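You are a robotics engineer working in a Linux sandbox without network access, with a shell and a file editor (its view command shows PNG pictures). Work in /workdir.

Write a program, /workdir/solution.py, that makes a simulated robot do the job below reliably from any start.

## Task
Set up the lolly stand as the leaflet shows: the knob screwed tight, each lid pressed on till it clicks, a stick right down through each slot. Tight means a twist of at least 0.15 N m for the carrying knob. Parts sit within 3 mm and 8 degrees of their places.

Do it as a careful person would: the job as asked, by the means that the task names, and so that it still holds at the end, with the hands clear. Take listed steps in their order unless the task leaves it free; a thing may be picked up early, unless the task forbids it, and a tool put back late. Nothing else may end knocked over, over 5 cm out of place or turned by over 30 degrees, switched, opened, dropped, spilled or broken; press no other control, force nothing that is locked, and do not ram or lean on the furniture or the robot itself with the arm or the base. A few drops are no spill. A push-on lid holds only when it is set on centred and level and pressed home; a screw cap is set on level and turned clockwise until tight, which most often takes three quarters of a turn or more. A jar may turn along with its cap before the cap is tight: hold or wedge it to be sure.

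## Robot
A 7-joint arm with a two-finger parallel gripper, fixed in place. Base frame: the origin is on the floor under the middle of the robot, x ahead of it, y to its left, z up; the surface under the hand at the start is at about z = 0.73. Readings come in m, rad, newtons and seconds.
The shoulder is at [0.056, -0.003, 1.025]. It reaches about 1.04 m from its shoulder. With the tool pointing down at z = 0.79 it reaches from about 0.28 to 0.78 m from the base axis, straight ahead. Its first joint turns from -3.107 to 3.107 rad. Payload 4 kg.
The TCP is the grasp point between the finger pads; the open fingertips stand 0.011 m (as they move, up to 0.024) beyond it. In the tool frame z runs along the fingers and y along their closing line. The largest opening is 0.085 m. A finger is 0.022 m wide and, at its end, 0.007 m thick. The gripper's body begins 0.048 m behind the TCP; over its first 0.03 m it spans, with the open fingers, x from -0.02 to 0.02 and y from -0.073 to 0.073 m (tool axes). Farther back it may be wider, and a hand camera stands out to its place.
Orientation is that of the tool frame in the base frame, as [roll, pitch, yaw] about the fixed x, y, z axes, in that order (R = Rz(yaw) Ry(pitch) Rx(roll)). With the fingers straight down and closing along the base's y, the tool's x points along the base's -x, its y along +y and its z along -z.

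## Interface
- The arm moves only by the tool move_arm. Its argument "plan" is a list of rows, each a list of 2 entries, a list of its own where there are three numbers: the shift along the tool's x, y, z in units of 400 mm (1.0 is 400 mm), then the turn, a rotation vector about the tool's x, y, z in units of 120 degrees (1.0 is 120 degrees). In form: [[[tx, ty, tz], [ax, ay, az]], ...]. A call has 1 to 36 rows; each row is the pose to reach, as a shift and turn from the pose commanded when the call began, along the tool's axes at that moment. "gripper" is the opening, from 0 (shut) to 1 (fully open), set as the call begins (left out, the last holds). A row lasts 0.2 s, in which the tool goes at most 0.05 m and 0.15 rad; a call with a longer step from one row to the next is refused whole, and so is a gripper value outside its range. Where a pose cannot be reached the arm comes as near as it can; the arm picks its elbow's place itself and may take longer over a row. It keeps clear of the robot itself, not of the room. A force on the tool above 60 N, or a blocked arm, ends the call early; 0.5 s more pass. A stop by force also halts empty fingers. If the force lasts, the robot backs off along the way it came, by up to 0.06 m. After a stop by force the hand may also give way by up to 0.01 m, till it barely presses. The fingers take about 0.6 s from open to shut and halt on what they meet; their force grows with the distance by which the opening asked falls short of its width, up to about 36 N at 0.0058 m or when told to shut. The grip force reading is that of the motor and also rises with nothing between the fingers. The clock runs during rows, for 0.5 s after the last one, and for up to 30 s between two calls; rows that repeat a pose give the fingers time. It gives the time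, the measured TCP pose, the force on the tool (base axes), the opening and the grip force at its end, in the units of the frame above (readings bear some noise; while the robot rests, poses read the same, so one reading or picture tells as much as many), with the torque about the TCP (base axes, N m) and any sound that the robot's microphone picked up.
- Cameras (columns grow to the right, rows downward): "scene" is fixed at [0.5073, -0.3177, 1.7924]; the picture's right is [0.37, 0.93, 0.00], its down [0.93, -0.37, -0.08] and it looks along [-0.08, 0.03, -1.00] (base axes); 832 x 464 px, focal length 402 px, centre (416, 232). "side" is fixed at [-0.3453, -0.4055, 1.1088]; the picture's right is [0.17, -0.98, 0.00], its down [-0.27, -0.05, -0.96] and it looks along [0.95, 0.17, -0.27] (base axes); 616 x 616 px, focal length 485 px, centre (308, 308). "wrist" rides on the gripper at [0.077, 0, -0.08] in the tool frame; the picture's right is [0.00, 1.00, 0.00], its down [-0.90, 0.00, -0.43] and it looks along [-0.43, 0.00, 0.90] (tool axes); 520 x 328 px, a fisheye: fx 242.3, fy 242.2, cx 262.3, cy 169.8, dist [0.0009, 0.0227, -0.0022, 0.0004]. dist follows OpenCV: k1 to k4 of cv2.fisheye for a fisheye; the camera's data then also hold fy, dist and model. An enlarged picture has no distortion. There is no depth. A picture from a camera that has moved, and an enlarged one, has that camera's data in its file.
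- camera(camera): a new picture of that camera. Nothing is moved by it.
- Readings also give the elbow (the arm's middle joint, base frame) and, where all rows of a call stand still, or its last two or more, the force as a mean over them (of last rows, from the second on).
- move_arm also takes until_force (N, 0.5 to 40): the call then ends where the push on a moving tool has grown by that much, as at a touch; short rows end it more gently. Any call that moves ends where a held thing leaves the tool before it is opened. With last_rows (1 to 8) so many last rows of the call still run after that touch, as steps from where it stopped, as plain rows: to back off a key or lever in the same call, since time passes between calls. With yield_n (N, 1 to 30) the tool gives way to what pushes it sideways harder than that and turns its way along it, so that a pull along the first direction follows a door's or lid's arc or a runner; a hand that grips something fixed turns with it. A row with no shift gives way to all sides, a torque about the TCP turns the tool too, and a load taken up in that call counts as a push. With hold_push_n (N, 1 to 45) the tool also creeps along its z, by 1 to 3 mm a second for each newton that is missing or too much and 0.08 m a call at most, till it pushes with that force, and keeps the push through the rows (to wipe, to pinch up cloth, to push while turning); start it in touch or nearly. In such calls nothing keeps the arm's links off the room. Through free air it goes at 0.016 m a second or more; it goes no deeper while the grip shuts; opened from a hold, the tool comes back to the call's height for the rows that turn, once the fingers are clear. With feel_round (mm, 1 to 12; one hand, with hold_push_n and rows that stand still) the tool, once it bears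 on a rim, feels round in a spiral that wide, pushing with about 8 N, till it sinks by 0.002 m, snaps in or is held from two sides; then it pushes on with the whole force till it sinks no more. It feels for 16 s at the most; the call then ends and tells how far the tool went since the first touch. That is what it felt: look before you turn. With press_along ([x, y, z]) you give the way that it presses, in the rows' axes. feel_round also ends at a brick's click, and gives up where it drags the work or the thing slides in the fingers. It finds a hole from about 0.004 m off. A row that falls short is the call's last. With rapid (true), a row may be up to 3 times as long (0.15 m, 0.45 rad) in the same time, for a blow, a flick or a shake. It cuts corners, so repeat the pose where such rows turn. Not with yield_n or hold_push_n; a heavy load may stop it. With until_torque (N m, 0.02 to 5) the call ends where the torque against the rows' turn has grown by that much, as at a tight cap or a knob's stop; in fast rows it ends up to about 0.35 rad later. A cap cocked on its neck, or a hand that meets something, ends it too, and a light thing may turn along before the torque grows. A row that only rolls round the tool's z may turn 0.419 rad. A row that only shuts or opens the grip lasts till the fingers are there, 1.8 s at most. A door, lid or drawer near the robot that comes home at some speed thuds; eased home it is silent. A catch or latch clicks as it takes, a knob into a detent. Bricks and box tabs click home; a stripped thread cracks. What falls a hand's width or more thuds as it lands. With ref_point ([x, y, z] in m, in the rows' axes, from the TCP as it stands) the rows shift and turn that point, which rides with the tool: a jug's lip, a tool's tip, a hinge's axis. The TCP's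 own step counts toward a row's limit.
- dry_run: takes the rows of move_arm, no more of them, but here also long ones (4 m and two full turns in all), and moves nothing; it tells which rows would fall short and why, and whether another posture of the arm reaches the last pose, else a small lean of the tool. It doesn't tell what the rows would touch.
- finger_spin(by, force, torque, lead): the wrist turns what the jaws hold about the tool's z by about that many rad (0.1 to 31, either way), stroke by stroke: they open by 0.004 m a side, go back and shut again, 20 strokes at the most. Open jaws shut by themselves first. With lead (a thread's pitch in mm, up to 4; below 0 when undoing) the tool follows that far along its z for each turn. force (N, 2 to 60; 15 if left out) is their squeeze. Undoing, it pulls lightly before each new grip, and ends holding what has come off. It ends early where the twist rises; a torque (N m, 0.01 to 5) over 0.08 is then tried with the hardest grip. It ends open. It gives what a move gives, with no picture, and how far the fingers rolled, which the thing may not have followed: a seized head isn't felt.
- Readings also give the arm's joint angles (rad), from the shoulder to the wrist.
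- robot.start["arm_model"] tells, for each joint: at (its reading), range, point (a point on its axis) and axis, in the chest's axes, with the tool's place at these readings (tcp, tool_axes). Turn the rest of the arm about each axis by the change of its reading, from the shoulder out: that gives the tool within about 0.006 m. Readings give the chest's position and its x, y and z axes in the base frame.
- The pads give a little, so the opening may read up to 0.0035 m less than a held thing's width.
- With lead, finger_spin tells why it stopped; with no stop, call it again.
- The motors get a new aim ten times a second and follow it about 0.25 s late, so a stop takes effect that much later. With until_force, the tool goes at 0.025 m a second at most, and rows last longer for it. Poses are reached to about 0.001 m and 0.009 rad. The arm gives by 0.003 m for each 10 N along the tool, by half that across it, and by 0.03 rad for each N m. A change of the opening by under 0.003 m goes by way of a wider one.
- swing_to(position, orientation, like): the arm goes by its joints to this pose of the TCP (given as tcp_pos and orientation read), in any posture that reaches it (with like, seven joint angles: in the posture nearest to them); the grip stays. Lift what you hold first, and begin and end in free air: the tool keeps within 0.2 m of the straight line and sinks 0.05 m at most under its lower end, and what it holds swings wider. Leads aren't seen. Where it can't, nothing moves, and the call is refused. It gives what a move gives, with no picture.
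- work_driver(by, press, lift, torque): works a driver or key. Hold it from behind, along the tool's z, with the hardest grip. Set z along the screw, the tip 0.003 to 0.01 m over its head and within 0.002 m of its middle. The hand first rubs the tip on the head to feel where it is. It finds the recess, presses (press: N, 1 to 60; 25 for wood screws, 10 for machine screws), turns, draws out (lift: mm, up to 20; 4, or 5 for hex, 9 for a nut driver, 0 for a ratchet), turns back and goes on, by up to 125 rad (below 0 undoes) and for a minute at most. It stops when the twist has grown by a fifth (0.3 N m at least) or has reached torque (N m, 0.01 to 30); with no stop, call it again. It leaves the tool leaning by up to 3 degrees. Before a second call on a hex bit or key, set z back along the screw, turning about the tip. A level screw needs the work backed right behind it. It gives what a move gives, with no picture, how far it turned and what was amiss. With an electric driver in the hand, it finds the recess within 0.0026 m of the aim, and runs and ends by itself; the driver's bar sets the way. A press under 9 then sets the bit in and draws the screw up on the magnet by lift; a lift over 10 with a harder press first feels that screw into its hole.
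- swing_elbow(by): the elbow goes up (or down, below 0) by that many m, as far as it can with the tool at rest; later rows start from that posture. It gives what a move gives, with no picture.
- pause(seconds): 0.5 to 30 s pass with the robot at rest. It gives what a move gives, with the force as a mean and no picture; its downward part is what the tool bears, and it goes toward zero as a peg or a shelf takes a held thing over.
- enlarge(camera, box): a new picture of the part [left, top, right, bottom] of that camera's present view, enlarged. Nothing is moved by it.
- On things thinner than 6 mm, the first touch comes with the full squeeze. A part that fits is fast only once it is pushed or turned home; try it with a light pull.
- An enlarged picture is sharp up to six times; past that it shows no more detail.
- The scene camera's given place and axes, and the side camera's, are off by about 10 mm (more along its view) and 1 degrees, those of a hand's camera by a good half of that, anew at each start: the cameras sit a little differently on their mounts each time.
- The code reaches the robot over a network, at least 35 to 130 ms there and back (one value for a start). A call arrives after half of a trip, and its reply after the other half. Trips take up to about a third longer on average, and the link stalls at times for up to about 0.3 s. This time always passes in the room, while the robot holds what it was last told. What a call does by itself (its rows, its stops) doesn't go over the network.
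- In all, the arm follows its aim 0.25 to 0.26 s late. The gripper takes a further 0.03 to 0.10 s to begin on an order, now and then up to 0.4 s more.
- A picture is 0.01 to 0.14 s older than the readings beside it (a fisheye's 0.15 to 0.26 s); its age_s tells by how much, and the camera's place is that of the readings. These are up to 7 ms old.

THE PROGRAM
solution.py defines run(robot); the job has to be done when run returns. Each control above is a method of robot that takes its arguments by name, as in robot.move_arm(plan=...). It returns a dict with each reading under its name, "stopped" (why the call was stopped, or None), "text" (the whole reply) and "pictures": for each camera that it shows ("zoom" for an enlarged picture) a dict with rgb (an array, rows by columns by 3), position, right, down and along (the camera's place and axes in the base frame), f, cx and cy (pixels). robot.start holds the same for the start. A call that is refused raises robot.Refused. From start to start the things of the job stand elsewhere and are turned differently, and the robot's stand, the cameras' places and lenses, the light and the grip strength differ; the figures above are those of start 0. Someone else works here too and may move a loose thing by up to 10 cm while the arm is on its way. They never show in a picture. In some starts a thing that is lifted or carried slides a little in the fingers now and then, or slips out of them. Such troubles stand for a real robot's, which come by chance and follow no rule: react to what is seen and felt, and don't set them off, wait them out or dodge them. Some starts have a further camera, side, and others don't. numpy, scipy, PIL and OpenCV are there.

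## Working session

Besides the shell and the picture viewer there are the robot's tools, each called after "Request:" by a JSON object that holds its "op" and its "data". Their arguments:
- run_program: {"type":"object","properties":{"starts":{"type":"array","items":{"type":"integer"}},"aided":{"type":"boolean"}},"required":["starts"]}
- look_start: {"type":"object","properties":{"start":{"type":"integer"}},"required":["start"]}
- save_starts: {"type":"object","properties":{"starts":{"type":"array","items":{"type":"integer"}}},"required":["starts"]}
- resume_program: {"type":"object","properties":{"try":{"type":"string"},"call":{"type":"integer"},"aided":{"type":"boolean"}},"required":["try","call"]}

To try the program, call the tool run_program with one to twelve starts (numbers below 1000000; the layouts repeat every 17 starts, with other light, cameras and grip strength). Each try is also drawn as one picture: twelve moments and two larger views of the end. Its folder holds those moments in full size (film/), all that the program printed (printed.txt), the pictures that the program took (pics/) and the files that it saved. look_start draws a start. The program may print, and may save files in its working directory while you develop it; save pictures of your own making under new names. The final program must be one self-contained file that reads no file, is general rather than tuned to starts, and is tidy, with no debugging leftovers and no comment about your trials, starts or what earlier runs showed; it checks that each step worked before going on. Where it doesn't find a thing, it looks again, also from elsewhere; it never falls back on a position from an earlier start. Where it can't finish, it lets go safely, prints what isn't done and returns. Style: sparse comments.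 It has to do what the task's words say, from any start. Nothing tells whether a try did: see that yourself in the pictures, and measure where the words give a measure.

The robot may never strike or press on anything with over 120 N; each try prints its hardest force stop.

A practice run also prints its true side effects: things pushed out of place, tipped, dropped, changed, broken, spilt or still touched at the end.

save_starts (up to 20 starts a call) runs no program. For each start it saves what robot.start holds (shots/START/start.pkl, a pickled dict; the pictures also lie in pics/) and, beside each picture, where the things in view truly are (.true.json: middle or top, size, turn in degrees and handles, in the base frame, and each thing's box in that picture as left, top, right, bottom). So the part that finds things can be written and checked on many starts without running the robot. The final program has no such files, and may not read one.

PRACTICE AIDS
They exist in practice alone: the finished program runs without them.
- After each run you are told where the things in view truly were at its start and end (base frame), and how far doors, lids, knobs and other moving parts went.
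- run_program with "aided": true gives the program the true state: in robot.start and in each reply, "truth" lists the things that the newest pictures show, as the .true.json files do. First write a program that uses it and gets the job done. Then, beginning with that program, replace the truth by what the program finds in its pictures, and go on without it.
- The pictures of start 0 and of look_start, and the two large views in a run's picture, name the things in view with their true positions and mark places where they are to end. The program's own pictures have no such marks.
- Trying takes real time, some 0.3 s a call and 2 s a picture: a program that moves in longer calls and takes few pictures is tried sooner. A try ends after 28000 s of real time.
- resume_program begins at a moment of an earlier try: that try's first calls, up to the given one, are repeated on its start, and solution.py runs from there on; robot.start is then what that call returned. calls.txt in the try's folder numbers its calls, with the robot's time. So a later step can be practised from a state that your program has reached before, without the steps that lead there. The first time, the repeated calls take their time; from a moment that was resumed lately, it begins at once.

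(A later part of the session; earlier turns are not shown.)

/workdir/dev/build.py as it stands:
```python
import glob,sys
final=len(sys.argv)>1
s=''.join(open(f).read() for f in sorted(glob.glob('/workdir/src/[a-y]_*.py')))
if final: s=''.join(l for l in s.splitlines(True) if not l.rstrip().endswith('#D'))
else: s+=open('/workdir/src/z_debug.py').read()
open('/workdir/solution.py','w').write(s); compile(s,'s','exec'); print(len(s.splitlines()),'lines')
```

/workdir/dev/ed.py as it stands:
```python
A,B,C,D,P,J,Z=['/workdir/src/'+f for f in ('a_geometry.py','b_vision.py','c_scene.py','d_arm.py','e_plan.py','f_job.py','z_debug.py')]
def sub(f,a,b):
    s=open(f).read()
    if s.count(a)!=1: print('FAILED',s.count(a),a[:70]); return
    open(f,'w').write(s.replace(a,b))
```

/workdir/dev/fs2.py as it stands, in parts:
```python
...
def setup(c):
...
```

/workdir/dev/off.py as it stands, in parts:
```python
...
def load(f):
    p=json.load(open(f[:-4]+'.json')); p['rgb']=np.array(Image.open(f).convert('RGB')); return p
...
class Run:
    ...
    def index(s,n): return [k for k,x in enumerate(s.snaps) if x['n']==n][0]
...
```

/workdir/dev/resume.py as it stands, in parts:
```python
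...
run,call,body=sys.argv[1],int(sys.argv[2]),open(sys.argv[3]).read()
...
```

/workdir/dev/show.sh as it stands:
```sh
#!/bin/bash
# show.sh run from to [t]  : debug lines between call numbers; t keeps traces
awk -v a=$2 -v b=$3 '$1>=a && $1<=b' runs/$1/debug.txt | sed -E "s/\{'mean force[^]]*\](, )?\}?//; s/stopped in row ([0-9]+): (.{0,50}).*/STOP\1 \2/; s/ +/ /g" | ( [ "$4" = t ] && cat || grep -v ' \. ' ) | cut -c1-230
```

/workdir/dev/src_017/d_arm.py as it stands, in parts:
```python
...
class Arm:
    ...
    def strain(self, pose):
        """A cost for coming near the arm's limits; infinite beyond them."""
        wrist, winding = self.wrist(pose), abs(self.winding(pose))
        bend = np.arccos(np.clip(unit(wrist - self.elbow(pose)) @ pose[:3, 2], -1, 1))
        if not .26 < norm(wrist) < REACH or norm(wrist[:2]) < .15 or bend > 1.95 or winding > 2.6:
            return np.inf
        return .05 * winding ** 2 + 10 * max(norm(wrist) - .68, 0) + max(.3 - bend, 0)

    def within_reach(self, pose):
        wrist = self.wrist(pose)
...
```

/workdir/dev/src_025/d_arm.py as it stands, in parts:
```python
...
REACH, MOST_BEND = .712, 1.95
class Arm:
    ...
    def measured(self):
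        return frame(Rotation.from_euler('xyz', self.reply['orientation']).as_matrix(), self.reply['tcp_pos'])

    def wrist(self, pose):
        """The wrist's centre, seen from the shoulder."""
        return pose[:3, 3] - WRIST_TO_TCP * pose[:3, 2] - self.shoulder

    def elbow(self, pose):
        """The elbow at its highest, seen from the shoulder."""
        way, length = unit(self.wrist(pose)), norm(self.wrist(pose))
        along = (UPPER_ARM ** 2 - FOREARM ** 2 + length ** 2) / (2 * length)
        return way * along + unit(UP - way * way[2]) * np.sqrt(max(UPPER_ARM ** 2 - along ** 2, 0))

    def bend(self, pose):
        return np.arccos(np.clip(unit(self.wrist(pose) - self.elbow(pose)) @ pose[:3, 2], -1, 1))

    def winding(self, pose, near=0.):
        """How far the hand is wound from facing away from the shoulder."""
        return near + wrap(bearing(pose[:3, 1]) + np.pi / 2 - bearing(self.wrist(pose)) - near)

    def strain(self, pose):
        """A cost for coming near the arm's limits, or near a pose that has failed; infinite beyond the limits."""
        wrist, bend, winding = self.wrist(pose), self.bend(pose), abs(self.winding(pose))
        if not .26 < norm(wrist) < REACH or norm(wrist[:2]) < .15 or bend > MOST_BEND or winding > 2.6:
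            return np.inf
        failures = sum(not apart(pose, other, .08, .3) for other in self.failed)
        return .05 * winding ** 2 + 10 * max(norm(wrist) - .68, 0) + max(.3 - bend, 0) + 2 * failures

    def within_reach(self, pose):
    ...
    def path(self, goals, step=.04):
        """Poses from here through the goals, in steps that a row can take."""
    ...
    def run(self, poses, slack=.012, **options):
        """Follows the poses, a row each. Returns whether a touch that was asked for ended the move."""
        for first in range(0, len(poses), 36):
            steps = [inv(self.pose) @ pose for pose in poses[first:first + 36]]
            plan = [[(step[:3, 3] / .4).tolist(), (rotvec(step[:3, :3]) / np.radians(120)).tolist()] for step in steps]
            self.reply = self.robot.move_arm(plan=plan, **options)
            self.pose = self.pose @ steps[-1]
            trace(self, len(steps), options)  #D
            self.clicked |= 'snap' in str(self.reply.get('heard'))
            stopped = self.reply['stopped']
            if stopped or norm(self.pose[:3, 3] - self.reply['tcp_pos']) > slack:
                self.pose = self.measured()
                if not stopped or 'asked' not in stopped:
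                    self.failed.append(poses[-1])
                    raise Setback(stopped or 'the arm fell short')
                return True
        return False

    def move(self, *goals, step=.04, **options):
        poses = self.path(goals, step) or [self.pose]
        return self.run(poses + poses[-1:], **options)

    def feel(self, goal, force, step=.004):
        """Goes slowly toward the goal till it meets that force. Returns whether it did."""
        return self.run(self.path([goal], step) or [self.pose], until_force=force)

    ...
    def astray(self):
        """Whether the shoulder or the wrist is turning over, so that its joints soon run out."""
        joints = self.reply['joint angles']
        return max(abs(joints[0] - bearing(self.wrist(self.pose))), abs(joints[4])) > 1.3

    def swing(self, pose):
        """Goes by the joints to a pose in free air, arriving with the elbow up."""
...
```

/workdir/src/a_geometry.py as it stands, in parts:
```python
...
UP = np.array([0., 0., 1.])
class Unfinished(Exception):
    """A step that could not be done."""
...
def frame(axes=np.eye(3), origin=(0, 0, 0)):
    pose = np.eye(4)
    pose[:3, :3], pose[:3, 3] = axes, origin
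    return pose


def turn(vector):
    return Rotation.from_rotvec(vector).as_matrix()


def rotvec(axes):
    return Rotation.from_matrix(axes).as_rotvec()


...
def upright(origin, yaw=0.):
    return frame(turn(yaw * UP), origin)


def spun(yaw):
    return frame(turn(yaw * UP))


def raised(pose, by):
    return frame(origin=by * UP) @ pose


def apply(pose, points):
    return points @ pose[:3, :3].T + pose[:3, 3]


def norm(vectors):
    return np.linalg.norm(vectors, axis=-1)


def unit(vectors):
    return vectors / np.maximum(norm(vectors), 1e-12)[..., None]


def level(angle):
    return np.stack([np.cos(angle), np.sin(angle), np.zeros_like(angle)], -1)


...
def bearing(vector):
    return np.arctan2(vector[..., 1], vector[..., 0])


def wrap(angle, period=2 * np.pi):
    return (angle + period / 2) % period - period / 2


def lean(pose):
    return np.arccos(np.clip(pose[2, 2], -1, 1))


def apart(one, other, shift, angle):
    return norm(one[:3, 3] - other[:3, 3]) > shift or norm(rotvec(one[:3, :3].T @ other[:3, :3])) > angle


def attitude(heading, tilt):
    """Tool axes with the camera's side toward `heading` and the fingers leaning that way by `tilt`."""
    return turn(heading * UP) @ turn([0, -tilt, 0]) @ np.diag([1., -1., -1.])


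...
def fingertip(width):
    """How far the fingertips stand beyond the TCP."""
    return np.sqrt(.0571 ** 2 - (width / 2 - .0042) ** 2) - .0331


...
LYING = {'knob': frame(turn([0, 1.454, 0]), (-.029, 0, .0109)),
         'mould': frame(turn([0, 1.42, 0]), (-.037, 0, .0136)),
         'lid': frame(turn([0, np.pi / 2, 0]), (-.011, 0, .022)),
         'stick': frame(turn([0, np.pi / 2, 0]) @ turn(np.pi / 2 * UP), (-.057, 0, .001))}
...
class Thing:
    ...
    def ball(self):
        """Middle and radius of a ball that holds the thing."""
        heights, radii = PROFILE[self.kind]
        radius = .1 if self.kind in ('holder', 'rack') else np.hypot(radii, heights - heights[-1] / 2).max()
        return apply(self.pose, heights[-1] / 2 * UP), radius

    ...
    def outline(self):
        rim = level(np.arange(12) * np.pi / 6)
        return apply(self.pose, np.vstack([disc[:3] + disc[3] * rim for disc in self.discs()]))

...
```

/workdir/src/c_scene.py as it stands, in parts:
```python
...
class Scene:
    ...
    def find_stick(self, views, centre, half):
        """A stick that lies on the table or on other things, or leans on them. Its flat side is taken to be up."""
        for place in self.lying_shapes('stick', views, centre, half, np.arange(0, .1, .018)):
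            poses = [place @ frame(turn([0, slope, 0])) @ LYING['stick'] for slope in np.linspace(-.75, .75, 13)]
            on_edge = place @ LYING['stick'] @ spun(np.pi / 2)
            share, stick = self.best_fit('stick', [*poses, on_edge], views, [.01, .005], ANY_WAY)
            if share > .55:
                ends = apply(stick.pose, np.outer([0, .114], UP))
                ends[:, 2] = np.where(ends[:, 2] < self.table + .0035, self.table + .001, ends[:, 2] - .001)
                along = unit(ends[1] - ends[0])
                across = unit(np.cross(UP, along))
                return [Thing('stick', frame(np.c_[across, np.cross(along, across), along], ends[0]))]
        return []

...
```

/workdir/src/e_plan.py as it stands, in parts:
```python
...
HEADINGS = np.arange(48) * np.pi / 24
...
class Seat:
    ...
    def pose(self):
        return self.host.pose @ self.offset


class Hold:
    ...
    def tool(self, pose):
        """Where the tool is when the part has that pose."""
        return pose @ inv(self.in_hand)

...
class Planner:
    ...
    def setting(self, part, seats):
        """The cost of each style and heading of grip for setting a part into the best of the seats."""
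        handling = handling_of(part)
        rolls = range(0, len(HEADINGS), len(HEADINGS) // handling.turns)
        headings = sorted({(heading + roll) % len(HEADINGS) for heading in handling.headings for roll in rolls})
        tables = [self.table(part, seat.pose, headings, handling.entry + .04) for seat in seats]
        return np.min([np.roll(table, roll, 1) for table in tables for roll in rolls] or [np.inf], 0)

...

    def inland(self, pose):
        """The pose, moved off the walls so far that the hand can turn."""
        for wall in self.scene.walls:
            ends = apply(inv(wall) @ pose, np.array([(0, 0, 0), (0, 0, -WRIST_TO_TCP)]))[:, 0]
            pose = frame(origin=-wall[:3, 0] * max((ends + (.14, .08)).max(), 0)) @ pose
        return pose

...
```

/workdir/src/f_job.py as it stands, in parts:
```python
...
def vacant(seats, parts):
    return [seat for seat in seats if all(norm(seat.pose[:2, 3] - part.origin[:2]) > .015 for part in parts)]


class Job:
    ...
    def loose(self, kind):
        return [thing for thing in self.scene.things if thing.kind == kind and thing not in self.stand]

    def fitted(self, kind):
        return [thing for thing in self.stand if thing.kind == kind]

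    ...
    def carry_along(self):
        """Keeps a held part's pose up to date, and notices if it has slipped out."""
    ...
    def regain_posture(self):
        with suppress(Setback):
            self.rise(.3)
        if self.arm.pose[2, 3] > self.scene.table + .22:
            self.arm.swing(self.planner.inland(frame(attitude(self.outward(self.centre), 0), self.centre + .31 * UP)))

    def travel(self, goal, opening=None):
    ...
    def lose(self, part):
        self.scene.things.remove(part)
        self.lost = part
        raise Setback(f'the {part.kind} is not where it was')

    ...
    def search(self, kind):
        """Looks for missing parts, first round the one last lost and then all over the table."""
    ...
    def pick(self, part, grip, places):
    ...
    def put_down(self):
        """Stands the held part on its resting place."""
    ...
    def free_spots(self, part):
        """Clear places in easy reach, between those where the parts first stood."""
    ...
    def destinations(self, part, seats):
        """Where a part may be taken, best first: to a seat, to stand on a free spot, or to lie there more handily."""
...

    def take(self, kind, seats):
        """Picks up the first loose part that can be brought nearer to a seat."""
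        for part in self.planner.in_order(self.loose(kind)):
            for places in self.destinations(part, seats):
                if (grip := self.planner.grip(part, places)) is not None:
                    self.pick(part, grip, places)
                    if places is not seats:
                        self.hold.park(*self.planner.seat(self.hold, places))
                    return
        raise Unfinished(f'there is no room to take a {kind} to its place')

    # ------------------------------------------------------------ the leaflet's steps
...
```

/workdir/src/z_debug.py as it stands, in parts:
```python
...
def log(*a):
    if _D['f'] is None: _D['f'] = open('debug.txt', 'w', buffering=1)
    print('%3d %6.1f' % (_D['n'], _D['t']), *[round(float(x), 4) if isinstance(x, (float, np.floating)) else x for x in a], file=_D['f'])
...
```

```bash
cd /workdir && cat > dev/b_carry3.py <<'E'
def body(job):
    arm = job.arm
    arm.move(raised(arm.pose, .04))
    seats = vacant(job.seats('stick'), job.fitted('stick'))
    out = []
    for k in range(12):
        try:
            if job.lost: job.search('stick')
            part = [t for t in job.loose('stick') if t.fallen][0]
            grip = job.planner.grip(part, seats)
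            if grip is None: break
            _grip = arm.grip
            arm.grip = lambda o: _grip(o or OPEN)
            try: job.pick(part, grip, seats)
            finally: arm.grip = _grip
            hold = job.hold; home = raised(arm.pose, .2); n = 0
            seat, by = job.planner.seat(hold, seats)
            for n in range(2):
                job.travel(raised(hold.tool(seat.pose @ by), .12)); job.travel(home)
            job.put_down()
            out.append('ok')
        except Setback as s:
            out.append(str(s)[:40])
            with suppress(Setback): arm.grip(0); job.carry_along()
            with suppress(Setback): job.lose(part)
            with suppress(Setback): arm.move(raised(arm.pose, .04))
    print(out)
OPEN = .008
E
python dev/resume.py 027_start41 425 dev/b_carry3.py
```

```text
1799 lines
```

Request:
{"op": "resume_program", "data": {"try": "027_start41", "call": 425, "aided": true}}

```text
start 41: the program ran to its end; ended at 1085 s after 43 calls; force stops 0; side effects: none; picture: runs/033_start41/film.png
truly, at the start (base frame, m): lolly stand base middle [0.682, 0.216, 0.777], turned -96.0 degrees; ring holder middle [0.73, 0.448, 0.741], turned -59.0 degrees; lolly mould middle [0.556, 0.093, 0.767], turned 172.0 degrees; lolly stick middle [0.725, 0.061, 0.795], turned 0.0 degrees; lolly mould middle [0.651, 0.03, 0.767], turned 115.0 degrees; lolly stick middle [0.725, 0.029, 0.795], turned 0.0 degrees; lolly mould middle [0.453, 0.129, 0.767], turned 177.0 degrees; lolly stick middle [0.725, -0.005, 0.795], turned 0.0 degrees; lolly mould middle [0.421, 0.259, 0.767], turned 118.0 degrees; lolly stick middle [0.725, -0.035, 0.795], turned 0.0 degrees; lolly mould middle [0.548, -0.09, 0.767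], turned -75.0 degrees; lolly stick middle [0.725, -0.069, 0.795], turned 0.0 degrees; lolly mould middle [0.632, -0.081, 0.767], turned -119.0 degrees; lolly stick middle [0.725, -0.099, 0.795], turned 0.0 degrees; carrying knob middle [0.497, 0.25, 0.759], turned -175.0 degrees; mould lid middle [0.378, 0.509, 0.741], turned -31.0 degrees
truly, at the end (base frame, m): lolly stand base middle [0.682, 0.217, 0.777], turned -96.0 degrees; ring holder middle [0.682, 0.217, 0.798], turned -97.0 degrees; lolly mould middle [0.74, 0.24, 0.776], turned -173.0 degrees; lolly stick middle [0.725, 0.061, 0.795], turned 0.0 degrees; lolly mould middle [0.626, 0.192, 0.776], turned 129.0 degrees; lolly stick middle [0.632, 0.253, 0.799], turned 23.0 degrees; lolly mould middle [0.632, 0.253, 0.776], turned 126.0 degrees; lolly stick middle [0.674, 0.154, 0.799], turned 23.0 degrees; lolly mould middle [0.69, 0.278, 0.776], turned 134.0 degrees; lolly stick middle [0.725, -0.035, 0.795], turned 0.0 degrees; lolly mould middle [0.732, 0.179, 0.776], turned -67.0 degrees; lolly stick middle [0.725, -0.067, 0.795], turned 0.0 degrees; lolly mould middle [0.674, 0.154, 0.776], turned -159.0 degrees; lolly stick middle [0.653, 0.037, 0.731], turned 0.0 degrees; carrying knob middle [0.682, 0.217, 0.838], turned 165.0 degrees; mould lid middle [0.69, 0.278, 0.814], turned 22.0 degrees
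['ok', 'ok']
```

```bash
cd /workdir && python - <<'E'
s=open('dev/b_carry3.py').read()
s=s.replace("""            grip = job.planner.grip(part, seats)
            if grip is None: break
""","""            if k == 0: grip, first = job.planner.grip(part, seats), part.pose
            if norm(part.origin - first[:3, 3]) > .02: break
""").replace("job.put_down()","hold.rest = first; job.put_down()")
open('dev/b_carry3.py','w').write(s)
E
python dev/resume.py 027_start41 425 dev/b_carry3.py
```

```text
1799 lines
```

Request:
{"op": "resume_program", "data": {"try": "027_start41", "call": 425, "aided": true}}

```text
start 41: the program ran to its end; ended at 1088 s after 57 calls; force stops 0; side effects: none; picture: runs/034_start41/film.png
truly, at the start (base frame, m): lolly stand base middle [0.682, 0.216, 0.777], turned -96.0 degrees; ring holder middle [0.73, 0.448, 0.741], turned -59.0 degrees; lolly mould middle [0.556, 0.093, 0.767], turned 172.0 degrees; lolly stick middle [0.725, 0.061, 0.795], turned 0.0 degrees; lolly mould middle [0.651, 0.03, 0.767], turned 115.0 degrees; lolly stick middle [0.725, 0.029, 0.795], turned 0.0 degrees; lolly mould middle [0.453, 0.129, 0.767], turned 177.0 degrees; lolly stick middle [0.725, -0.005, 0.795], turned 0.0 degrees; lolly mould middle [0.421, 0.259, 0.767], turned 118.0 degrees; lolly stick middle [0.725, -0.035, 0.795], turned 0.0 degrees; lolly mould middle [0.548, -0.09, 0.767], turned -75.0 degrees; lolly stick middle [0.725, -0.069, 0.795], turned 0.0 degrees; lolly mould middle [0.632, -0.081, 0.767], turned -119.0 degrees; lolly stick middle [0.725, -0.099, 0.795], turned 0.0 degrees; carrying knob middle [0.497, 0.25, 0.759], turned -175.0 degrees; mould lid middle [0.378, 0.509, 0.741],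 turned -31.0 degrees
truly, at the end (base frame, m): lolly stand base middle [0.682, 0.217, 0.777], turned -96.0 degrees; ring holder middle [0.682, 0.217, 0.798], turned -97.0 degrees; lolly mould middle [0.74, 0.24, 0.776], turned -173.0 degrees; lolly stick middle [0.725, 0.061, 0.795], turned 0.0 degrees; lolly mould middle [0.626, 0.192, 0.776], turned 129.0 degrees; lolly stick middle [0.632, 0.253, 0.799], turned 23.0 degrees; lolly mould middle [0.632, 0.253, 0.776], turned 126.0 degrees; lolly stick middle [0.674, 0.154, 0.799], turned 23.0 degrees; lolly mould middle [0.69, 0.278, 0.776], turned 134.0 degrees; lolly stick middle [0.725, -0.035, 0.795], turned 0.0 degrees; lolly mould middle [0.732, 0.179, 0.776], turned -67.0 degrees; lolly stick middle [0.725, -0.067, 0.795], turned 0.0 degrees; lolly mould middle [0.674, 0.154, 0.776], turned -159.0 degrees; lolly stick middle [0.569, 0.067, 0.731], turned -82.0 degrees; carrying knob middle [0.682, 0.217, 0.838], turned 165.0 degrees; mould lid middle [0.69, 0.278, 0.814], turned 22.0 degrees
['ok', 'ok', 'stopped in row 4: the held thing left th']
```

```bash
cd /workdir && grep -B3 'held thing left' runs/034_start41/debug.txt | sed -E 's/ +/ /g' | cut -c1-200; grep -h 'held thing left' runs/02[3-7]*/debug.txt | grep ' \. ' | sed -E 's/ +/ /g; s/: the held.*//' | cut -c1-175
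```

```text
 45 1070.4 seat costs [2.5629 inf inf inf]
 45 1070.4 unbend
 46 1072.7 . 8 {} [ 0.6537 -0.0142 0.9695] d [ 1.6 -0.1 -0.4] F [-0.6, 0.3, -0.2] M 0.03 w 0.0098 j [-0.4 0.9 -0.3 0.9 -0.3 1.5 1.9] {'mean force': [-0.2, -0.48, 0.72]}
 47 1074.0 . 36 {} [ 0.6527 -0.0119 0.9693] d [ 18.2 -180.6 -0.6] F [-0.2, 2.4, 1.3] M 0.0 w 0.008 j [-0.3 0.8 -0.2 1. -0.2 1.4 1.8] stopped in row 4: the held thing left the tool; the commanded pose 
347 791.5 . 6 {} [ 0.7135 -0.0007 1.0043] d [ 2.6 -1.8 0.7] F [-0.1, 0.3, -0.3] M -0.03 w 0.0 j [-0. 1. -0.1 0.5 0.1 1.7 -0. ] stopped in row 6
131 419.3 . 12 {} [0.5582 0.1461 0.909 ] d [-0.2 0.7 6. ] F [-0.4, 0.0, -0.6] M 0.03 w 0.0003 j [ 0.4 0.6 0.1 1.5 -0.1 1.1 -0.7] stopped in row 11
272 672.5 . 11 {} [0.5435 0.2068 0.874 ] d [-74.8 29.8 2.3] F [0.9, -1.8, 0.3] M -0.05 w 0.0002 j [ 0.4 0.9 -0.1 1.1 0.2 1.4 0.3] stopped in row 9
282 682.8 . 12 {} [0.6521 0.2077 0.911 ] d [-9.9 -3.2 39.6] F [-0.7, 0.1, 0.6] M 0.0 w 0.0002 j [ 0.4 1. -0.3 0.7 0.5 1.6 1. ] stopped in row 10
362 808.0 . 20 {} [0.5675 0.0689 0.9694] d [ 26.4 -148. 0.1] F [0.6, 0.2, 0.5] M 0.0 w 0.0 j [-0.9 0.9 -1.5 1.8 0.8 0.9 0.2] stopped in row 5
215 587.7 . 5 {} [0.5703 0.1505 0.8702] d [-0.3 0.5 -0.3] F [-0.2, -0.4, 0.4] M 0.0 w 0.0 j [ 0.3 0.7 -0. 1.4 0. 1. -0.5] stopped in row 5
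326 787.2 . 6 {} [ 0.7018 -0.2594 0.9919] d [-0.4 1. 0. ] F [0.4, 0.6, 0.2] M 0.02 w 0.0001 j [-0.4 1. -0.1 0.5 0. 1.6 0.4] stopped in row 6
336 801.3 . 11 {} [ 0.5929 -0.0377 0.9786] d [-0.2 2. -1. ] F [0.2, 0.2, 0.1] M 0.01 w 0.0 j [-0.1 0.5 -0.1 1.4 0.1 1.1 -0.1] stopped in row 11
376 863.9 . 8 {} [ 0.6166 -0.1178 0.9738] d [-2.6 3.9 -8.1] F [-0.5, -1.5, -0.1] M 0.01 w 0.0 j [-0.7 0.9 -0.4 1. -0.4 1.5 1.9] stopped in row 8
281 690.3 . 32 {} [0.41 0.1898 0.8965] d [-189.4 -45.7 23.6] F [0.5, 0.5, -0.4] M -0.02 w 0.0003 j [ 0.4 0.5 0.1 1.7 -0.2 1.2 -0.5] stopped in row 7
318 751.8 . 6 {} [0.664 0.0217 0.9846] d [ 2.8 -1.3 4.5] F [0.8, -0.5, 0.0] M -0.03 w 0.0 j [-0. 0.8 -0.1 0.9 0.1 1.5 -0. ] stopped in row 6
363 845.0 . 6 {} [ 0.7326 -0.0568 1.0073] d [-0.8 1. 0.9] F [0.3, -0.5, -0.5] M 0.01 w 0.0 j [-0.1 0.9 0. 0.6 -0. 1.5 0.1] stopped in row 6
 32 72.1 . 4 {} [0.7309 0.2385 0.872 ] d [ 0.1 -0.9 -41.5] F [-0.4, 0.8, -0.7] M -0.01 w 0.0001 j [ 0.5 1.1 0.6 0.7 -0.5 1.3 0.1] stopped in row 1
134 428.1 . 16 {} [0.6129 0.1928 0.9651] d [ 14.1 -187.5 60. ] F [-1.6, 5.4, -0.3] M 0.07 w 0.0 j [ 0.2 0.7 -0.2 1.1 0.1 1.4 0.3] stopped in row 8
300 711.1 . 13 {} [0.5833 0.4184 0.8703] d [-75. 43.5 -1.4] F [2.6, -3.6, 0.0] M 0.07 w 0.0 j [ 0.6 0.8 -0.1 1.2 0.1 0.9 -0.1] stopped in row 10
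315 735.0 . 6 {} [ 0.4366 -0.6227 0.9992] d [-0. -0.6 4. ] F [-0.4, 0.9, 0.3] M 0.0 w 0.0001 j [-1.2 1. -0.4 0.5 0.2 1.5 0.4] stopped in row 6
290 700.2 . 9 {} [ 0.7182 -0.199 0.9893] d [ -1.9 -53.3 -1. ] F [1.4, 4.6, 0.8] M -0.05 w 0.0 j [-0.4 0.9 -0.1 0.6 0.1 1.5 0.3] stopped in row 7
316 740.6 . 6 {} [ 0.7185 -0.1903 0.9893] d [-1.2 0.1 -1.5] F [0.3, 0.4, -0.3] M -0.04 w 0.0 j [-0.3 0.9 -0.1 0.6 0. 1.5 0.2] stopped in row 6
503 1060.2 . 17 {} [0.612 0.0629 0.9589] d [ 6.6 -34.8 -4.1] F [-1.5, 4.2, -0.8] M -0.13 w 0.0 j [ 1.1 0.8 1. 1.6 0.1 0.8 -1.4] stopped in row 14
480 1048.0 . swing [-0.04078536855357632, 0.3, 0, 1.5, 0, 1.3, 0.0] [0.4583 0.1481 1.0259] d [0. 0. 0.] F [-1.1, -0.6, 0.3] M -0.03 w 0.0 j [ 0.3 0.3 0.4 1.6 -0.6 1.4 -1.1] th
428 972.9 . 36 {} [ 0.6523 -0.0112 0.9629] d [ 17.9 -180. -1.7] F [1.1, 3.3, 1.4] M -0.02 w 0.0001 j [-0.3 0.8 -0.2 1. -0.2 1.4 1.8] stopped in row 4
422 933.3 . 15 {} [0.4519 0.2152 0.9679] d [-96.6 49.2 -1. ] F [0.1, 0.2, 0.4] M 0.02 w 0.0 j [ 0.4 0.4 -0.1 1.6 0.1 1.1 1.7] stopped in row 8
```

```bash
cd /workdir && cat > dev/b_carry4.py <<'E'
def body(job):
    arm = job.arm
    arm.move(raised(arm.pose, .04))
    seats = vacant(job.seats('stick'), job.fitted('stick'))
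    out = []
    part = [t for t in job.loose('stick') if t.fallen][0]
    grip, first = job.planner.grip(part, seats), part.pose
    try:
        for k in range(8):
            job.pick(part, grip, seats)
            hold = job.hold
            seat, by = job.planner.seat(hold, seats)
            way = job.planner.way(raised(hold.tool(seat.pose @ by), .12), .01, part)
            arm.move(way[0]); home = arm.pose
            rows = arm.path(way)[:9]
            def slow(ps):
                o = []
                for a, b in zip(ps, ps[1:]):
                    d = inv(a) @ b
                    o += [a @ frame(turn(rotvec(d[:3, :3]) * s / SLOW), d[:3, 3] * s / SLOW) for s in range(1, SLOW + 1)]
                return o
            for n in range(4):
                out.append('>'); arm.run(slow([home] + rows) + rows[-1:] * 2)
                out.append('<'); arm.run(slow(rows[::-1] + [home]) + [home] * 2)
            hold.rest = first; job.put_down()
            out.append(' ')
    except Setback as s:
        out.append(str(s)[:40]); out.append(str(arm.reply['joint angles']))
    print(''.join(out))
SLOW = 3
E
python dev/resume.py 027_start41 425 dev/b_carry4.py
```

```text
1799 lines
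```

Request:
{"op": "resume_program", "data": {"try": "027_start41", "call": 425, "aided": true}}

```text
start 41: the program ran to its end; ended at 1094 s after 35 calls; force stops 0; side effects: none; picture: runs/035_start41/film.png
truly, at the start (base frame, m): lolly stand base middle [0.682, 0.216, 0.777], turned -96.0 degrees; ring holder middle [0.73, 0.448, 0.741], turned -59.0 degrees; lolly mould middle [0.556, 0.093, 0.767], turned 172.0 degrees; lolly stick middle [0.725, 0.061, 0.795], turned 0.0 degrees; lolly mould middle [0.651, 0.03, 0.767], turned 115.0 degrees; lolly stick middle [0.725, 0.029, 0.795], turned 0.0 degrees; lolly mould middle [0.453, 0.129, 0.767], turned 177.0 degrees; lolly stick middle [0.725, -0.005, 0.795], turned 0.0 degrees; lolly mould middle [0.421, 0.259, 0.767], turned 118.0 degrees; lolly stick middle [0.725, -0.035, 0.795], turned 0.0 degrees; lolly mould middle [0.548, -0.09, 0.767], turned -75.0 degrees; lolly stick middle [0.725, -0.069, 0.795], turned 0.0 degrees; lolly mould middle [0.632, -0.081, 0.767], turned -119.0 degrees; lolly stick middle [0.725, -0.099, 0.795], turned 0.0 degrees; carrying knob middle [0.497, 0.25, 0.759], turned -175.0 degrees; mould lid middle [0.378, 0.509, 0.741], turned -31.0 degrees
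truly, at the end (base frame, m): lolly stand base middle [0.682, 0.217, 0.777], turned -96.0 degrees; ring holder middle [0.682, 0.217, 0.798], turned -97.0 degrees; lolly mould middle [0.74, 0.24, 0.776], turned -173.0 degrees; lolly stick middle [0.725, 0.061, 0.795], turned 0.0 degrees; lolly mould middle [0.626, 0.192, 0.776], turned 129.0 degrees; lolly stick middle [0.632, 0.253, 0.799], turned 23.0 degrees; lolly mould middle [0.632, 0.253, 0.776], turned 126.0 degrees; lolly stick middle [0.674, 0.154, 0.799], turned 23.0 degrees; lolly mould middle [0.69, 0.278, 0.776], turned 134.0 degrees; lolly stick middle [0.725, -0.035, 0.795], turned 0.0 degrees; lolly mould middle [0.732, 0.179, 0.776], turned -67.0 degrees; lolly stick middle [0.725, -0.067, 0.795], turned 0.0 degrees; lolly mould middle [0.674, 0.154, 0.776], turned -159.0 degrees; lolly stick middle [0.606, 0.157, 0.731], turned -134.0 degrees; carrying knob middle [0.682, 0.217, 0.838], turned 165.0 degrees; mould lid middle [0.69, 0.278, 0.814], turned 22.0 degrees
><><><>< ><><><>stopped in row 23: the held thing left t[0.286, 0.716, -0.035, 1.077, 0.253, 1.37, 1.429]
```

```bash
cd /workdir && grep -l 'leant on' runs/0*/debug.txt | tr '\n' ' '; grep -h 'leant on' runs/0*/debug.txt | sed -E 's/.*\{//' | cut -c1-150 | sort | uniq -c | sort -rn | head -5; grep -h -m2 -B1 -A1 'leant' runs/027_start38/calls.txt | cut -c1-300
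python - <<'E'
exec(open('dev/ed.py').read())
sub(D,'''    def winding(self''','''    def crook(self, pose):
        """How far the wrist stays bent wherever the elbow goes. Below zero it may turn over."""
        way = unit(self.wrist(pose))
        return np.arccos(way @ pose[:3, 2]) - np.arccos(min(way @ unit(self.wrist(pose) - self.elbow(pose)), 1))

    def winding(self''')
sub(D,'''        wrist, bend, winding = self.wrist(pose), self.bend(pose), abs(self.winding(pose))
        if not .26 < norm(wrist) < REACH or norm(wrist[:2]) < .15 or bend > MOST_BEND or winding > 2.6:
            return np.inf
        failures = sum(not apart(pose, other, .08, .3) for other in self.failed)
        return .05 * winding ** 2 + 10 * max(norm(wrist) - .68, 0) + max(.3 - bend, 0) + 2 * failures
''','''        wrist, winding = self.wrist(pose), abs(self.winding(pose))
        if not .26 < norm(wrist) < REACH or norm(wrist[:2]) < .15 or self.bend(pose) > MOST_BEND or winding > 2.6:
            return np.inf
        straightness = np.interp(self.crook(pose), (-.3, .1, .3), (4, .2, 0))
        failures = sum(not apart(pose, other, .08, .3) for other in self.failed)
        return .05 * winding ** 2 + 10 * max(norm(wrist) - .68, 0) + straightness + 2 * failures
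''')
sub(D,'''        return max(abs(joints[0] - bearing(self.wrist(self.pose))), abs(joints[4])) > 1.3
''','''        return max(abs(joints[0] - bearing(self.wrist(self.pose))), abs(joints[4])) > 1.3 or joints[5] < 0
''')
sub(J,'''        if self.arm.pose[2, 3] > self.scene.table + .22:
            self.arm.swing(''','''        if self.arm.astray() and self.arm.pose[2, 3] > self.scene.table + .22:
            self.arm.swing(''')
E
python - <<'E'
import pickle
s=pickle.load(open('/workdir/shots/0/start.pkl','rb')); print(s.keys())
E
```

```text
runs/027_start38/debug.txt       1 'the forearm leant on something, up to 97 N': '', 'hardest press of base, trunk or arm so far': '97 N', 'stops so far': 2}
      1 'the forearm leant on something, up to 90 N': '', 'hardest press of base, trunk or arm so far': '97 N', 'stops so far': 3}
      1 'the forearm leant on something, up to 90 N': '', 'hardest press of base, trunk or arm so far': '89 N', 'stops so far': 1}
      1 'the forearm leant on something, up to 22 N': ''}
      1 'mean force': [-0.13, -0.24, -0.1], 'the forearm leant on something, up to 57 N': '', 'hardest press of base, trunk or arm so far': '57 N'}
dict_keys(['stopped', 'text', 'time', 'tcp_pos', 'orientation', 'ft_force', 'moment', 'width', 'grasp_force', 'joint angles', 'elbow', 'chest position', 'chest axes', 'pictures', 'arm_model'])
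```

```bash
cd /workdir && python - <<'E'
exec(open('dev/ed.py').read())
sub(D,"""            stopped = self.reply['stopped']
""","""            stopped = 'the arm has met something' if 'leant on' in self.reply['text'] else self.reply['stopped']
""")
sub(C,"np.arange(0, .1, .018)","np.arange(4) * .018")
E
python dev/build.py; cat dev/off.py; cat dev/fs_cases.py | head -40; cat dev/fs3.py
```

```text
1805 lines
import sys,glob,json,pickle,time,re,numpy as np
np.set_printoptions(precision=4,suppress=True,linewidth=200)
from PIL import Image
VERB=[True]
def log(*a):
    if VERB[0]: print(*a)
for f in sorted(glob.glob('/workdir/src/[a-y]_*.py')): exec(compile(open(f).read(),f,'exec'))
def truth(s):
    return json.load(open(f'/workdir/shots/{s%17}/pics/000_scene.true.json'))['things']
def load(f):
    p=json.load(open(f[:-4]+'.json')); p['rgb']=np.array(Image.open(f).convert('RGB')); return p
def overlay(view,things,others=None,scale=1):
    im=cv2.resize(view.raw,None,fx=scale,fy=scale,interpolation=cv2.INTER_CUBIC)
    for t in things:
        e=Edges(view,t,things if others is None else others,.0015)
        for p,ok in zip(view.project(e.points),e.agreeing()):
            cv2.circle(im,tuple((((p+.5)*scale-.5)*16).astype(int)),16,(0,0,255) if ok else (255,0,0),-1,cv2.LINE_AA,4)
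    return im
def sheet(ims,cols,out='/workdir/pics/a.png'):
    H=max(i.shape[0] for i in ims); W=max(i.shape[1] for i in ims)
    ims=[np.pad(i,((0,H-i.shape[0]),(0,W-i.shape[1]),(0,0))) for i in ims]
    while len(ims)%cols: ims.append(ims[0]*0)
    Image.fromarray(np.vstack([np.hstack(ims[j:j+cols]) for j in range(0,len(ims),cols)])).save(out)
class Run:
    def __init__(s,d):
        s.d=d=(glob.glob(f'/workdir/runs/{d}') or glob.glob(f'/workdir/runs/{d}*'))[0]; s.snaps=pickle.load(open(d+'/snaps.pkl','rb'))
        s.files=sorted([f for f in glob.glob(d+'/pics/*.png') if not f.split('/')[-1].startswith('000') and 'scene' not in f and 'side' not in f],key=lambda f:int(f.split('/')[-1].split('_')[0]))
    def index(s,n): return [k for k,x in enumerate(s.snaps) if x['n']==n][0]
    def at(s,n):
        k=s.index(n); x=s.snaps[k]; sc=Scene(); sc.error[:]=x['error']; sc.table=x['table']; sc.things=[Thing(a,b.copy()) for a,b in x['things']]
        sc.walls,sc.clutter,sc.leaflets=x['walls'],x['clutter'],leaflets(x); sc.stand=[sc.things[i] for i in x['stand']]; sc.held=None if x['held'] is None else sc.things[x['held']]; sc.truth=x['truth']
        return sc,View(load(s.files[k]),sc.error,x['width'])
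    def views(s,error,a=0,b=None): return [View(load(f),error,x['width']) for f,x in list(zip(s.files,s.snaps))[a:b]]

def leaflets(x):
    if 'leaflets' in x: return x['leaflets']
    L=x['leaflet']
    if not len(L): return []
    yaw=bearing(L[23,:3]-L[0,:3]); return [upright(L[0,:3]-turn(yaw*UP)@LEAFLET[0],yaw)]
exec(open('/workdir/dev/off.py').read())
import os
cases=[]
for d in sorted(glob.glob('/workdir/runs/0[2-9]*')):
    if not os.path.exists(d+'/snaps.pkl'): continue
    name=d.split('/')[-1]; L=open(d+'/debug.txt').read().splitlines()
    ns=sorted({int(l.split()[0]) for l in L if ' fallen stick' in l or ' stray' in l})
    if not ns: continue
    r=Run(name); seen=[]
    for n in ns:
        k=r.index(n); ks=[x['n'] for x in r.snaps[k-3:k+1] if n-x['n']<=7]
        T=[t for j in ks for t in r.snaps[r.index(j)]['truth'] if 'stick' in t['name'] and 'rack' not in t['name'] and 8<t['tilt']<172]
        if not T: continue
        t=T[-1]
        if any(norm(np.subtract(t['centre'],c))<.005 for c in seen): continue
        seen.append(t['centre']); cases.append((name,ks,t)); print(name,ks,t['centre'],t['tilt'],t['yaw'])
pickle.dump(cases,open('/workdir/dev/fs_cases.pkl','wb'))
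exec(open('/workdir/dev/fs2.py').read().split("if __name__")[0])
seen=set()
for c in cases:
    if c[0] in seen: continue
    job,th=setup(c)
    if not job: continue
    seen.add(c[0])
    seats=job.seats('stick'); st=job.fitted('stick'); job.scene.things=[t for t in job.scene.things if t not in st]; job.stand=[t for t in job.stand if t not in st]
    base=list(job.scene.things); o=[]
    for seat in seats:
        job.scene.things=base+[Thing('stick',s.pose) for s in seats if s is not seat]
        T=job.planner.setting(Thing('stick',LYING['stick']),[seat]); k=np.unravel_index(T.argmin(),T.shape)[0]
        o.append(f"{T.min():.1f}@{styles(RIGHTING['stick'])[k][1]:.2f}/{np.isfinite(T[:,12]).sum()}")
    print(c[0],len(job.free_spots(th)),' '.join(o))
```

```bash
cd /workdir && cat dev/fs2.py; python dev/fs_cases.py | tail -30 | cut -c1-110
```

```text
exec(open('/workdir/dev/off.py').read())
VERB[0]=False
class R:
    def __init__(s,start): s.start=pickle.load(open(f'/workdir/shots/{start%17}/start.pkl','rb'))
import os
cache='/workdir/dev/fs_found.pkl'; found=pickle.load(open(cache,'rb')) if os.path.exists(cache) else {}
def setup(c):
    name,ks,t=c
    r=Run(name); sc,_=r.at(ks[-1])
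    job=Job(R(int(name[9:]))); job.scene=job.planner.scene=sc; job.stand=sc.stand; job.rack=[x for x in sc.things if x.kind=='rack'][0]
    job.places=np.array([p[:3,3] for k,p in r.snaps[[i for i,x in enumerate(r.snaps) if any(k=='stick' for k,_ in x['things'])][0]]['things'] if k!='stick'])
    if (name,ks[0]) not in found:
        f=job.find('stick',[r.at(k)[1] for k in ks],np.array(t['centre'])+[.05,.05,0],.3); found[name,ks[0]]=f[0].pose if f else None; pickle.dump(found,open(cache,'wb'))
    if found[name,ks[0]] is None: return None,None
    sc.things=[x for x in sc.things if x not in job.loose('stick')]
    for seat in vacant(job.seats('stick'),job.fitted('stick'))[1:]:
        s=Thing('stick',seat.pose); sc.things.append(s); job.stand.append(s)
    th=Thing('stick',found[name,ks[0]]); sc.things.append(th)
    return job,th
cases=[c for c in pickle.load(open('/workdir/dev/fs_cases.pkl','rb')) if not(c[0]=='020_start42' and c[1][0]>450)]
if __name__=='__main__':
  for c in cases:
    job,th=setup(c)
    if not job: continue
    o=f"{c[0][1:3]} {c[0][9:]} {c[1][0]} rack {np.round(apply(inv(job.rack.pose)@th.pose,np.outer([0,.114],UP))[:,:2].ravel()*1e3).astype(int)} stand {np.round(norm(apply(th.pose,np.outer([0,.114],UP))[:,:2]-job.stand[0].origin[:2])*1e3).astype(int)}"
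    for op in (.024,.018):
        RIGHTING['stick']=RIGHTING['stick']._replace(opening=op)
        o+=' | '+' '.join(f'{job.planner.taking(Thing("stick",p)).min():.1f}' for p in [th.pose] if not job.scene.things.remove(th) )
        job.scene.things.append(th)
        p0=th.pose; th.pose=p0@UPTURNED['stick']; o+=f' {job.planner.taking(th).min():.1f}'; th.pose=p0
    print(o)
026_start37 [326, 328, 330] [0.596, 0.015, 0.735] 90 -1.0
026_start38 [358, 360, 362] [0.712, -0.189, 0.765] 90 -74.0
026_start40 [408, 410, 412] [0.79, 0.192, 0.731] 90 2.0
026_start41 [307, 309, 311] [0.716, 0.103, 0.753] 113 162.0
026_start43 [362, 364, 366] [0.588, 0.025, 0.731] 90 -153.0
026_start45 [383, 385, 387] [0.69, -0.08, 0.731] 90 10.0
027_start34 [371, 373, 375] [0.44, -0.461, 0.731] 90 -124.0
027_start36 [381, 383, 385] [0.704, -0.092, 0.731] 90 -15.0
027_start37 [407, 409, 411] [0.643, -0.018, 0.731] 90 -150.0
027_start37 [437, 439, 441] [0.632, -0.025, 0.735] 90 121.0
027_start37 [460, 462, 464] [0.627, -0.029, 0.731] 90 31.0
027_start37 [491, 493, 495] [0.62, -0.032, 0.731] 90 -148.0
027_start37 [512, 514, 516] [0.688, 0.009, 0.731] 90 -112.0
027_start38 [309, 311, 313] [0.66, -0.223, 0.731] 90 12.0
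027_start38 [423, 425, 427] [0.719, -0.068, 0.731] 90 -2.0
027_start38 [490, 492, 494] [0.514, 0.202, 0.731] 90 71.0
027_start38 [505, 507, 509] [0.511, 0.196, 0.731] 90 71.0
027_start40 [333, 335, 337] [0.674, 0.339, 0.818] 90 -9.0
027_start41 [339, 341, 343] [0.658, 0.037, 0.731] 90 1.0
027_start41 [415, 417, 419] [0.651, 0.037, 0.731] 90 1.0
027_start41 [436, 438, 440] [0.666, 0.035, 0.731] 90 -147.0
027_start41 [527, 529, 531] [0.659, 0.033, 0.735] 90 -58.0
027_start41 [581, 583, 585] [0.651, 0.028, 0.735] 90 121.0
027_start41 [598, 600, 602] [0.643, 0.024, 0.731] 90 -149.0
027_start41 [662, 664, 666] [0.751, 0.134, 0.731] 90 -32.0
027_start43 [326, 328, 330] [0.669, 0.122, 0.741] 84 -44.0
027_start43 [430, 432, 434] [0.67, 0.467, 0.731] 90 -80.0
027_start43 [486, 488, 490] [0.646, 0.087, 0.731] 90 127.0
027_start45 [387, 389, 391] [0.704, 0.014, 0.735] 90 83.0
034_start41 [53, 55, 57] [0.569, 0.067, 0.731] 90 -82.0
```

```bash
cd /workdir && python - <<'E'
exec(open('dev/ed.py').read())
sub(P,'''    def inland(self, pose):''','''    def drag(self, stick, spots):
        """Two poses of the shut fingers: one that bears on a lying stick, and one that has slid it toward a spot."""
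        middle, columns = stick.ball()[0], self.scene.columns(stick)
        leaning = [(attitude(heading, tilt), .011 * np.sin(tilt)) for heading in HEADINGS[::4] for tilt in (0, .25, .5)]
        touches = [frame(axes, point + (lift + .001) * UP - axes[:, 2] * fingertip(0))
                   for point in apply(stick.pose, np.outer((.012, .057, .102), UP)) for axes, lift in leaning]
        shifts = [.08 * level(angle) for angle in HEADINGS[::3]]
        for shift in sorted(shifts, key=lambda shift: cdist([middle + shift], spots).min()):
            steps = [frame(origin=share * shift) for share in np.linspace(0, 1, 9)]
            gaps = [(cdist(apply(step, stick.outline())[:, :2], columns[:, :2]) - columns[:, 3]).min() for step in steps]
            if min(gaps[1:]) > min(gaps[0] - .001, .003):
                costs = sum(self.costs([step @ touch for touch in touches], 0, .04, stick) for step in steps[::2])
                if np.isfinite(costs.min()):
                    return touches[costs.argmin()], steps[-1] @ touches[costs.argmin()]
        return None

    def inland(self, pose):''')
E
cat > dev/fs4.py <<'E'
exec(open('/workdir/dev/fs2.py').read().split("if __name__")[0])
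from multiprocessing import Pool
def one(a):
    c,seed=a; rng=np.random.default_rng(seed)
    job,th=setup(c)
    if not job: return ''
    seats=vacant(job.seats('stick'),job.fitted('stick'))
    if not np.isfinite(np.min(job.planner.setting(Thing('stick',LYING['stick']),seats))): return 'S'
    cols=job.scene.columns(th); low=cols[(cols[:,3]>.02)]
    for _ in range(100):
        m=job.rack.origin+(job.stand[0].origin-job.rack.origin)*rng.uniform(0,1)+rng.normal(0,.05,3)*[1,1,0]
        th.pose=upright(m,rng.uniform(0,6.3))@LYING['stick']
        if (cdist(th.outline()[:,:2],cols[:,:2])-cols[:,3]).min()>-.002: break
    t=time.time()
    for k in range(4):
        if job.planner.grip(th,seats) is not None: return str(k)
        d=job.planner.drag(th,job.free_spots(th))
        if d is None: return 'x' if k==0 else 'y'
        th.pose=d[1]@inv(d[0])@th.pose
    return 'L'
seen={}
for c in cases:
    if c[0][:3] in('026','027'): seen.setdefault(c[0][4:],c)
for c in seen.values(): setup(c)
with Pool(8) as p:
    for c in seen.values(): print(c[0],''.join(p.map(one,[(c,s) for s in range(24)])),flush=True)
E
nproc; time OMP_NUM_THREADS=1 OPENBLAS_NUM_THREADS=1 timeout 560 python dev/fs4.py
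```

```text
2
026_start34 x0020L1001x210Lx20021x01
026_start36 11100L101110x11201LL0302
026_start37 
026_start38 1120011L01000L1212L00003
026_start40 011001x010001L12x1110201
026_start41 10100100000000xx100x0011
026_start43 1xx0L1L0000yx11000100100
026_start45 000010111001010101010110
real	1m59.648s
user	3m34.067s
sys	0m17.649s
```

```bash
cd /workdir && python - <<'E'
exec(open('dev/ed.py').read())
s=open(P).read()
a=s.index('    def drag(self'); b=s.index('    def inland(')
s=s[:a]+'''    def drag(self, stick, goals):
        """Poses of the shut fingers that bear on a lying stick and slide it to one of the goals, or toward them."""
        middle, columns = stick.ball()[0], self.scene.columns(stick)
        leaning = [(attitude(heading, tilt), .011 * np.sin(tilt)) for heading in HEADINGS[::4] for tilt in (0, .25, .5)]
        touches = [frame(axes, point + (lift + .001) * UP - axes[:, 2] * fingertip(0))
                   for point in apply(stick.pose, np.outer((.012, .057, .102), UP)) for axes, lift in leaning]
        moves = [(*(goal.ball()[0] - middle)[:2], wrap(goal.yaw - stick.yaw, np.pi)) for goal in goals]
        nudges = sorted(.08 * level(HEADINGS[::3]), key=lambda nudge: cdist([nudge], moves).min(initial=1))
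        for x, y, yaw in sorted(moves, key=lambda move: norm(np.multiply(move, (1, 1, .05)))) + nudges:
            steps = [upright(middle + (share * x, share * y, 0), share ** 2 * yaw) @ inv(upright(middle))
                     for share in np.linspace(0, 1, 13)]
            gaps = [(cdist(apply(step, stick.outline())[:, :2], columns[:, :2]) - columns[:, 3]).min() for step in steps]
            if min(gaps) > min(gaps[0] - .001, .003):
                costs = sum(self.costs([step @ touch for touch in touches], 0, .04, stick) for step in steps[::3])
                if np.isfinite(costs.min()):
                    return [step @ touches[costs.argmin()] for step in steps]
        return None

'''+s[b:]
open(P,'w').write(s)
sub(J,'''    def take(self, kind, seats):''','''    def drag(self, stick, goals):
        """Slides a lying stick that cannot be pinched to a handier place, if there is a way."""
        arm = self.arm
        if poses := self.planner.drag(stick, goals):
            log('drag', poses[0][:3, 3], poses[-1][:3, 3], np.pi - lean(poses[0]))  #D
            self.travel(raised(poses[0], .02), 0)
            arm.feel(raised(poses[0], -.006), 4)
            slide = [raised(pose, arm.pose[2, 3] - pose[2, 3]) for pose in poses]
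            arm.run(arm.path(slide, .015), np.inf, hold_push_n=5)
            arm.pose = arm.measured()
            stick.pose = poses[-1] @ inv(poses[0]) @ stick.pose
            self.lose(stick)

    def take(self, kind, seats):''')
sub(J,'''                    return
        raise Unfinished(f'there is no room''','''                    return
        if kind == 'stick' and part.fallen:
            self.drag(part, places)
        raise Unfinished(f'there is no room''')
E
cat > dev/b_drag.py <<'E'
def body(job):
    arm = job.arm
    def truth():
        return [(t['centre'], t['yaw']) for t in job.robot.camera(camera='scene')['truth'] if t['name'] == 'lolly stick' and t['centre'][2] < .75]
    arm.move(raised(arm.pose, .04))
    seats = vacant(job.seats('stick'), job.fitted('stick'))
    part = [t for t in job.loose('stick') if t.fallen][0]
    print(truth())
    try: job.drag(part, list(job.destinations(part, seats))[-1])
    except Setback as s: print(s)
    arm.move(raised(arm.pose, .2)); arm.move(spun(-.5) @ arm.pose)
    print(truth(), part.ball()[0], np.degrees(part.yaw))
E
python dev/resume.py 027_start41 425 dev/b_drag.py
```

```text
1838 lines
```

Request:
{"op": "resume_program", "data": {"try": "027_start41", "call": 425, "aided": true}}

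```text
start 41: the program ran to its end; ended at 992 s after 9 calls; force stops 0; side effects: none; picture: runs/036_start41/film.png
truly, at the start (base frame, m): lolly stand base middle [0.682, 0.216, 0.777], turned -96.0 degrees; ring holder middle [0.73, 0.448, 0.741], turned -59.0 degrees; lolly mould middle [0.556, 0.093, 0.767], turned 172.0 degrees; lolly stick middle [0.725, 0.061, 0.795], turned 0.0 degrees; lolly mould middle [0.651, 0.03, 0.767], turned 115.0 degrees; lolly stick middle [0.725, 0.029, 0.795], turned 0.0 degrees; lolly mould middle [0.453, 0.129, 0.767], turned 177.0 degrees; lolly stick middle [0.725, -0.005, 0.795], turned 0.0 degrees; lolly mould middle [0.421, 0.259, 0.767], turned 118.0 degrees; lolly stick middle [0.725, -0.035, 0.795], turned 0.0 degrees; lolly mould middle [0.548, -0.09, 0.767], turned -75.0 degrees; lolly stick middle [0.725, -0.069, 0.795], turned 0.0 degrees; lolly mould middle [0.632, -0.081, 0.767], turned -119.0 degrees; lolly stick middle [0.725, -0.099, 0.795], turned 0.0 degrees; carrying knob middle [0.497, 0.25, 0.759], turned -175.0 degrees; mould lid middle [0.378, 0.509, 0.741], turned -31.0 degrees
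truly, at the end (base frame, m): lolly stand base middle [0.682, 0.217, 0.777], turned -96.0 degrees; ring holder middle [0.682, 0.217, 0.798], turned -97.0 degrees; lolly mould middle [0.74, 0.24, 0.776], turned -173.0 degrees; lolly stick middle [0.725, 0.061, 0.795], turned 0.0 degrees; lolly mould middle [0.626, 0.192, 0.776], turned 129.0 degrees; lolly stick middle [0.632, 0.253, 0.799], turned 23.0 degrees; lolly mould middle [0.632, 0.253, 0.776], turned 126.0 degrees; lolly stick middle [0.674, 0.154, 0.799], turned 23.0 degrees; lolly mould middle [0.69, 0.278, 0.776], turned 134.0 degrees; lolly stick middle [0.725, -0.035, 0.795], turned 0.0 degrees; lolly mould middle [0.732, 0.179, 0.776], turned -67.0 degrees; lolly stick middle [0.725, -0.067, 0.795], turned 0.0 degrees; lolly mould middle [0.674, 0.154, 0.776], turned -159.0 degrees; lolly stick middle [0.576, 0.099, 0.731], turned -6.0 degrees; carrying knob middle [0.682, 0.217, 0.838], turned 165.0 degrees; mould lid middle [0.69, 0.278, 0.814], turned 22.0 degrees
[([0.651, 0.037, 0.731], 1.0)]
the stick is not where it was
[([0.576, 0.099, 0.731], -6.0)] [0.3986 0.2405 0.7329] -12.121411231398831
```

```bash
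cd /workdir && dev/show.sh 036_start41 1 44 t | cut -c1-220
```

```text
 1 968.8 . 4 {} [ 0.6523 -0.0127 0.796 ] d [-0.8 0.2 -0.1] F [-0.3, -0.1, 0.0] M 0.03 w 0.0197 j [-0.4 1.1 -0.3 1.1 -0.4 1.2 2.1] 
 2 968.8 drag [ 0.6522 -0.0095 0.7571] [0.3891 0.1965 0.7571] 0.0
 3 976.1 . 22 {'gripper': 0.0} [ 0.6519 -0.0095 0.7767] d [-0.3 0. -0.4] F [0.0, -0.6, -0.5] M 0.03 w 0.0 j [ 0.2 1. 0.4 1.3 -0.4 1. 0.3] 
 4 978.4 . 8 {'until_force': 4} [ 0.6521 -0.0101 0.7559] d [-0.1 -0.6 4.8] F [0.5, -0.2, 1.3] M 0.0 w 0.0 j [ 0.2 1. 0.4 1.3 -0.4 0.9 0.3] STOP8 the force on the tool changed by as much as was as
 5 986.2 . 36 {'hold_push_n': 5} [0.4006 0.1873 0.7539] d [ 0.1 -0.5 -2. ] F [1.8, -1.3, 5.6] M 0.01 w 0.0 j [ 0.8 0.7 0.4 2.1 -0.6 0.5 -0.1] 
 6 987.2 . 2 {'hold_push_n': 5} [0.3897 0.1961 0.7538] d [ 0.6 -0.4 -2.1] F [2.3, -0.7, 4.1] M 0.01 w 0.0 j [ 0.8 0.7 0.4 2.1 -0.6 0.5 -0.2] 
 7 989.3 . 7 {} [0.3879 0.1943 0.9533] d [-1.8 -1.8 -0.5] F [-0.6, 0.6, -0.2] M -0.03 w 0.0 j [ 1.1 0.3 0.7 1.9 -0.2 1. -0.5] 
 8 991.5 . 8 {} [ 0.4325 -0.0151 0.9514] d [-3.5 -0.4 -2.4] F [0.6, -0.5, 1.4] M -0.01 w 0.0 j [ 0.6 0.3 0.9 1.9 -0.3 1. -0.4] 
 9 991.5 cpu 2.7585
```

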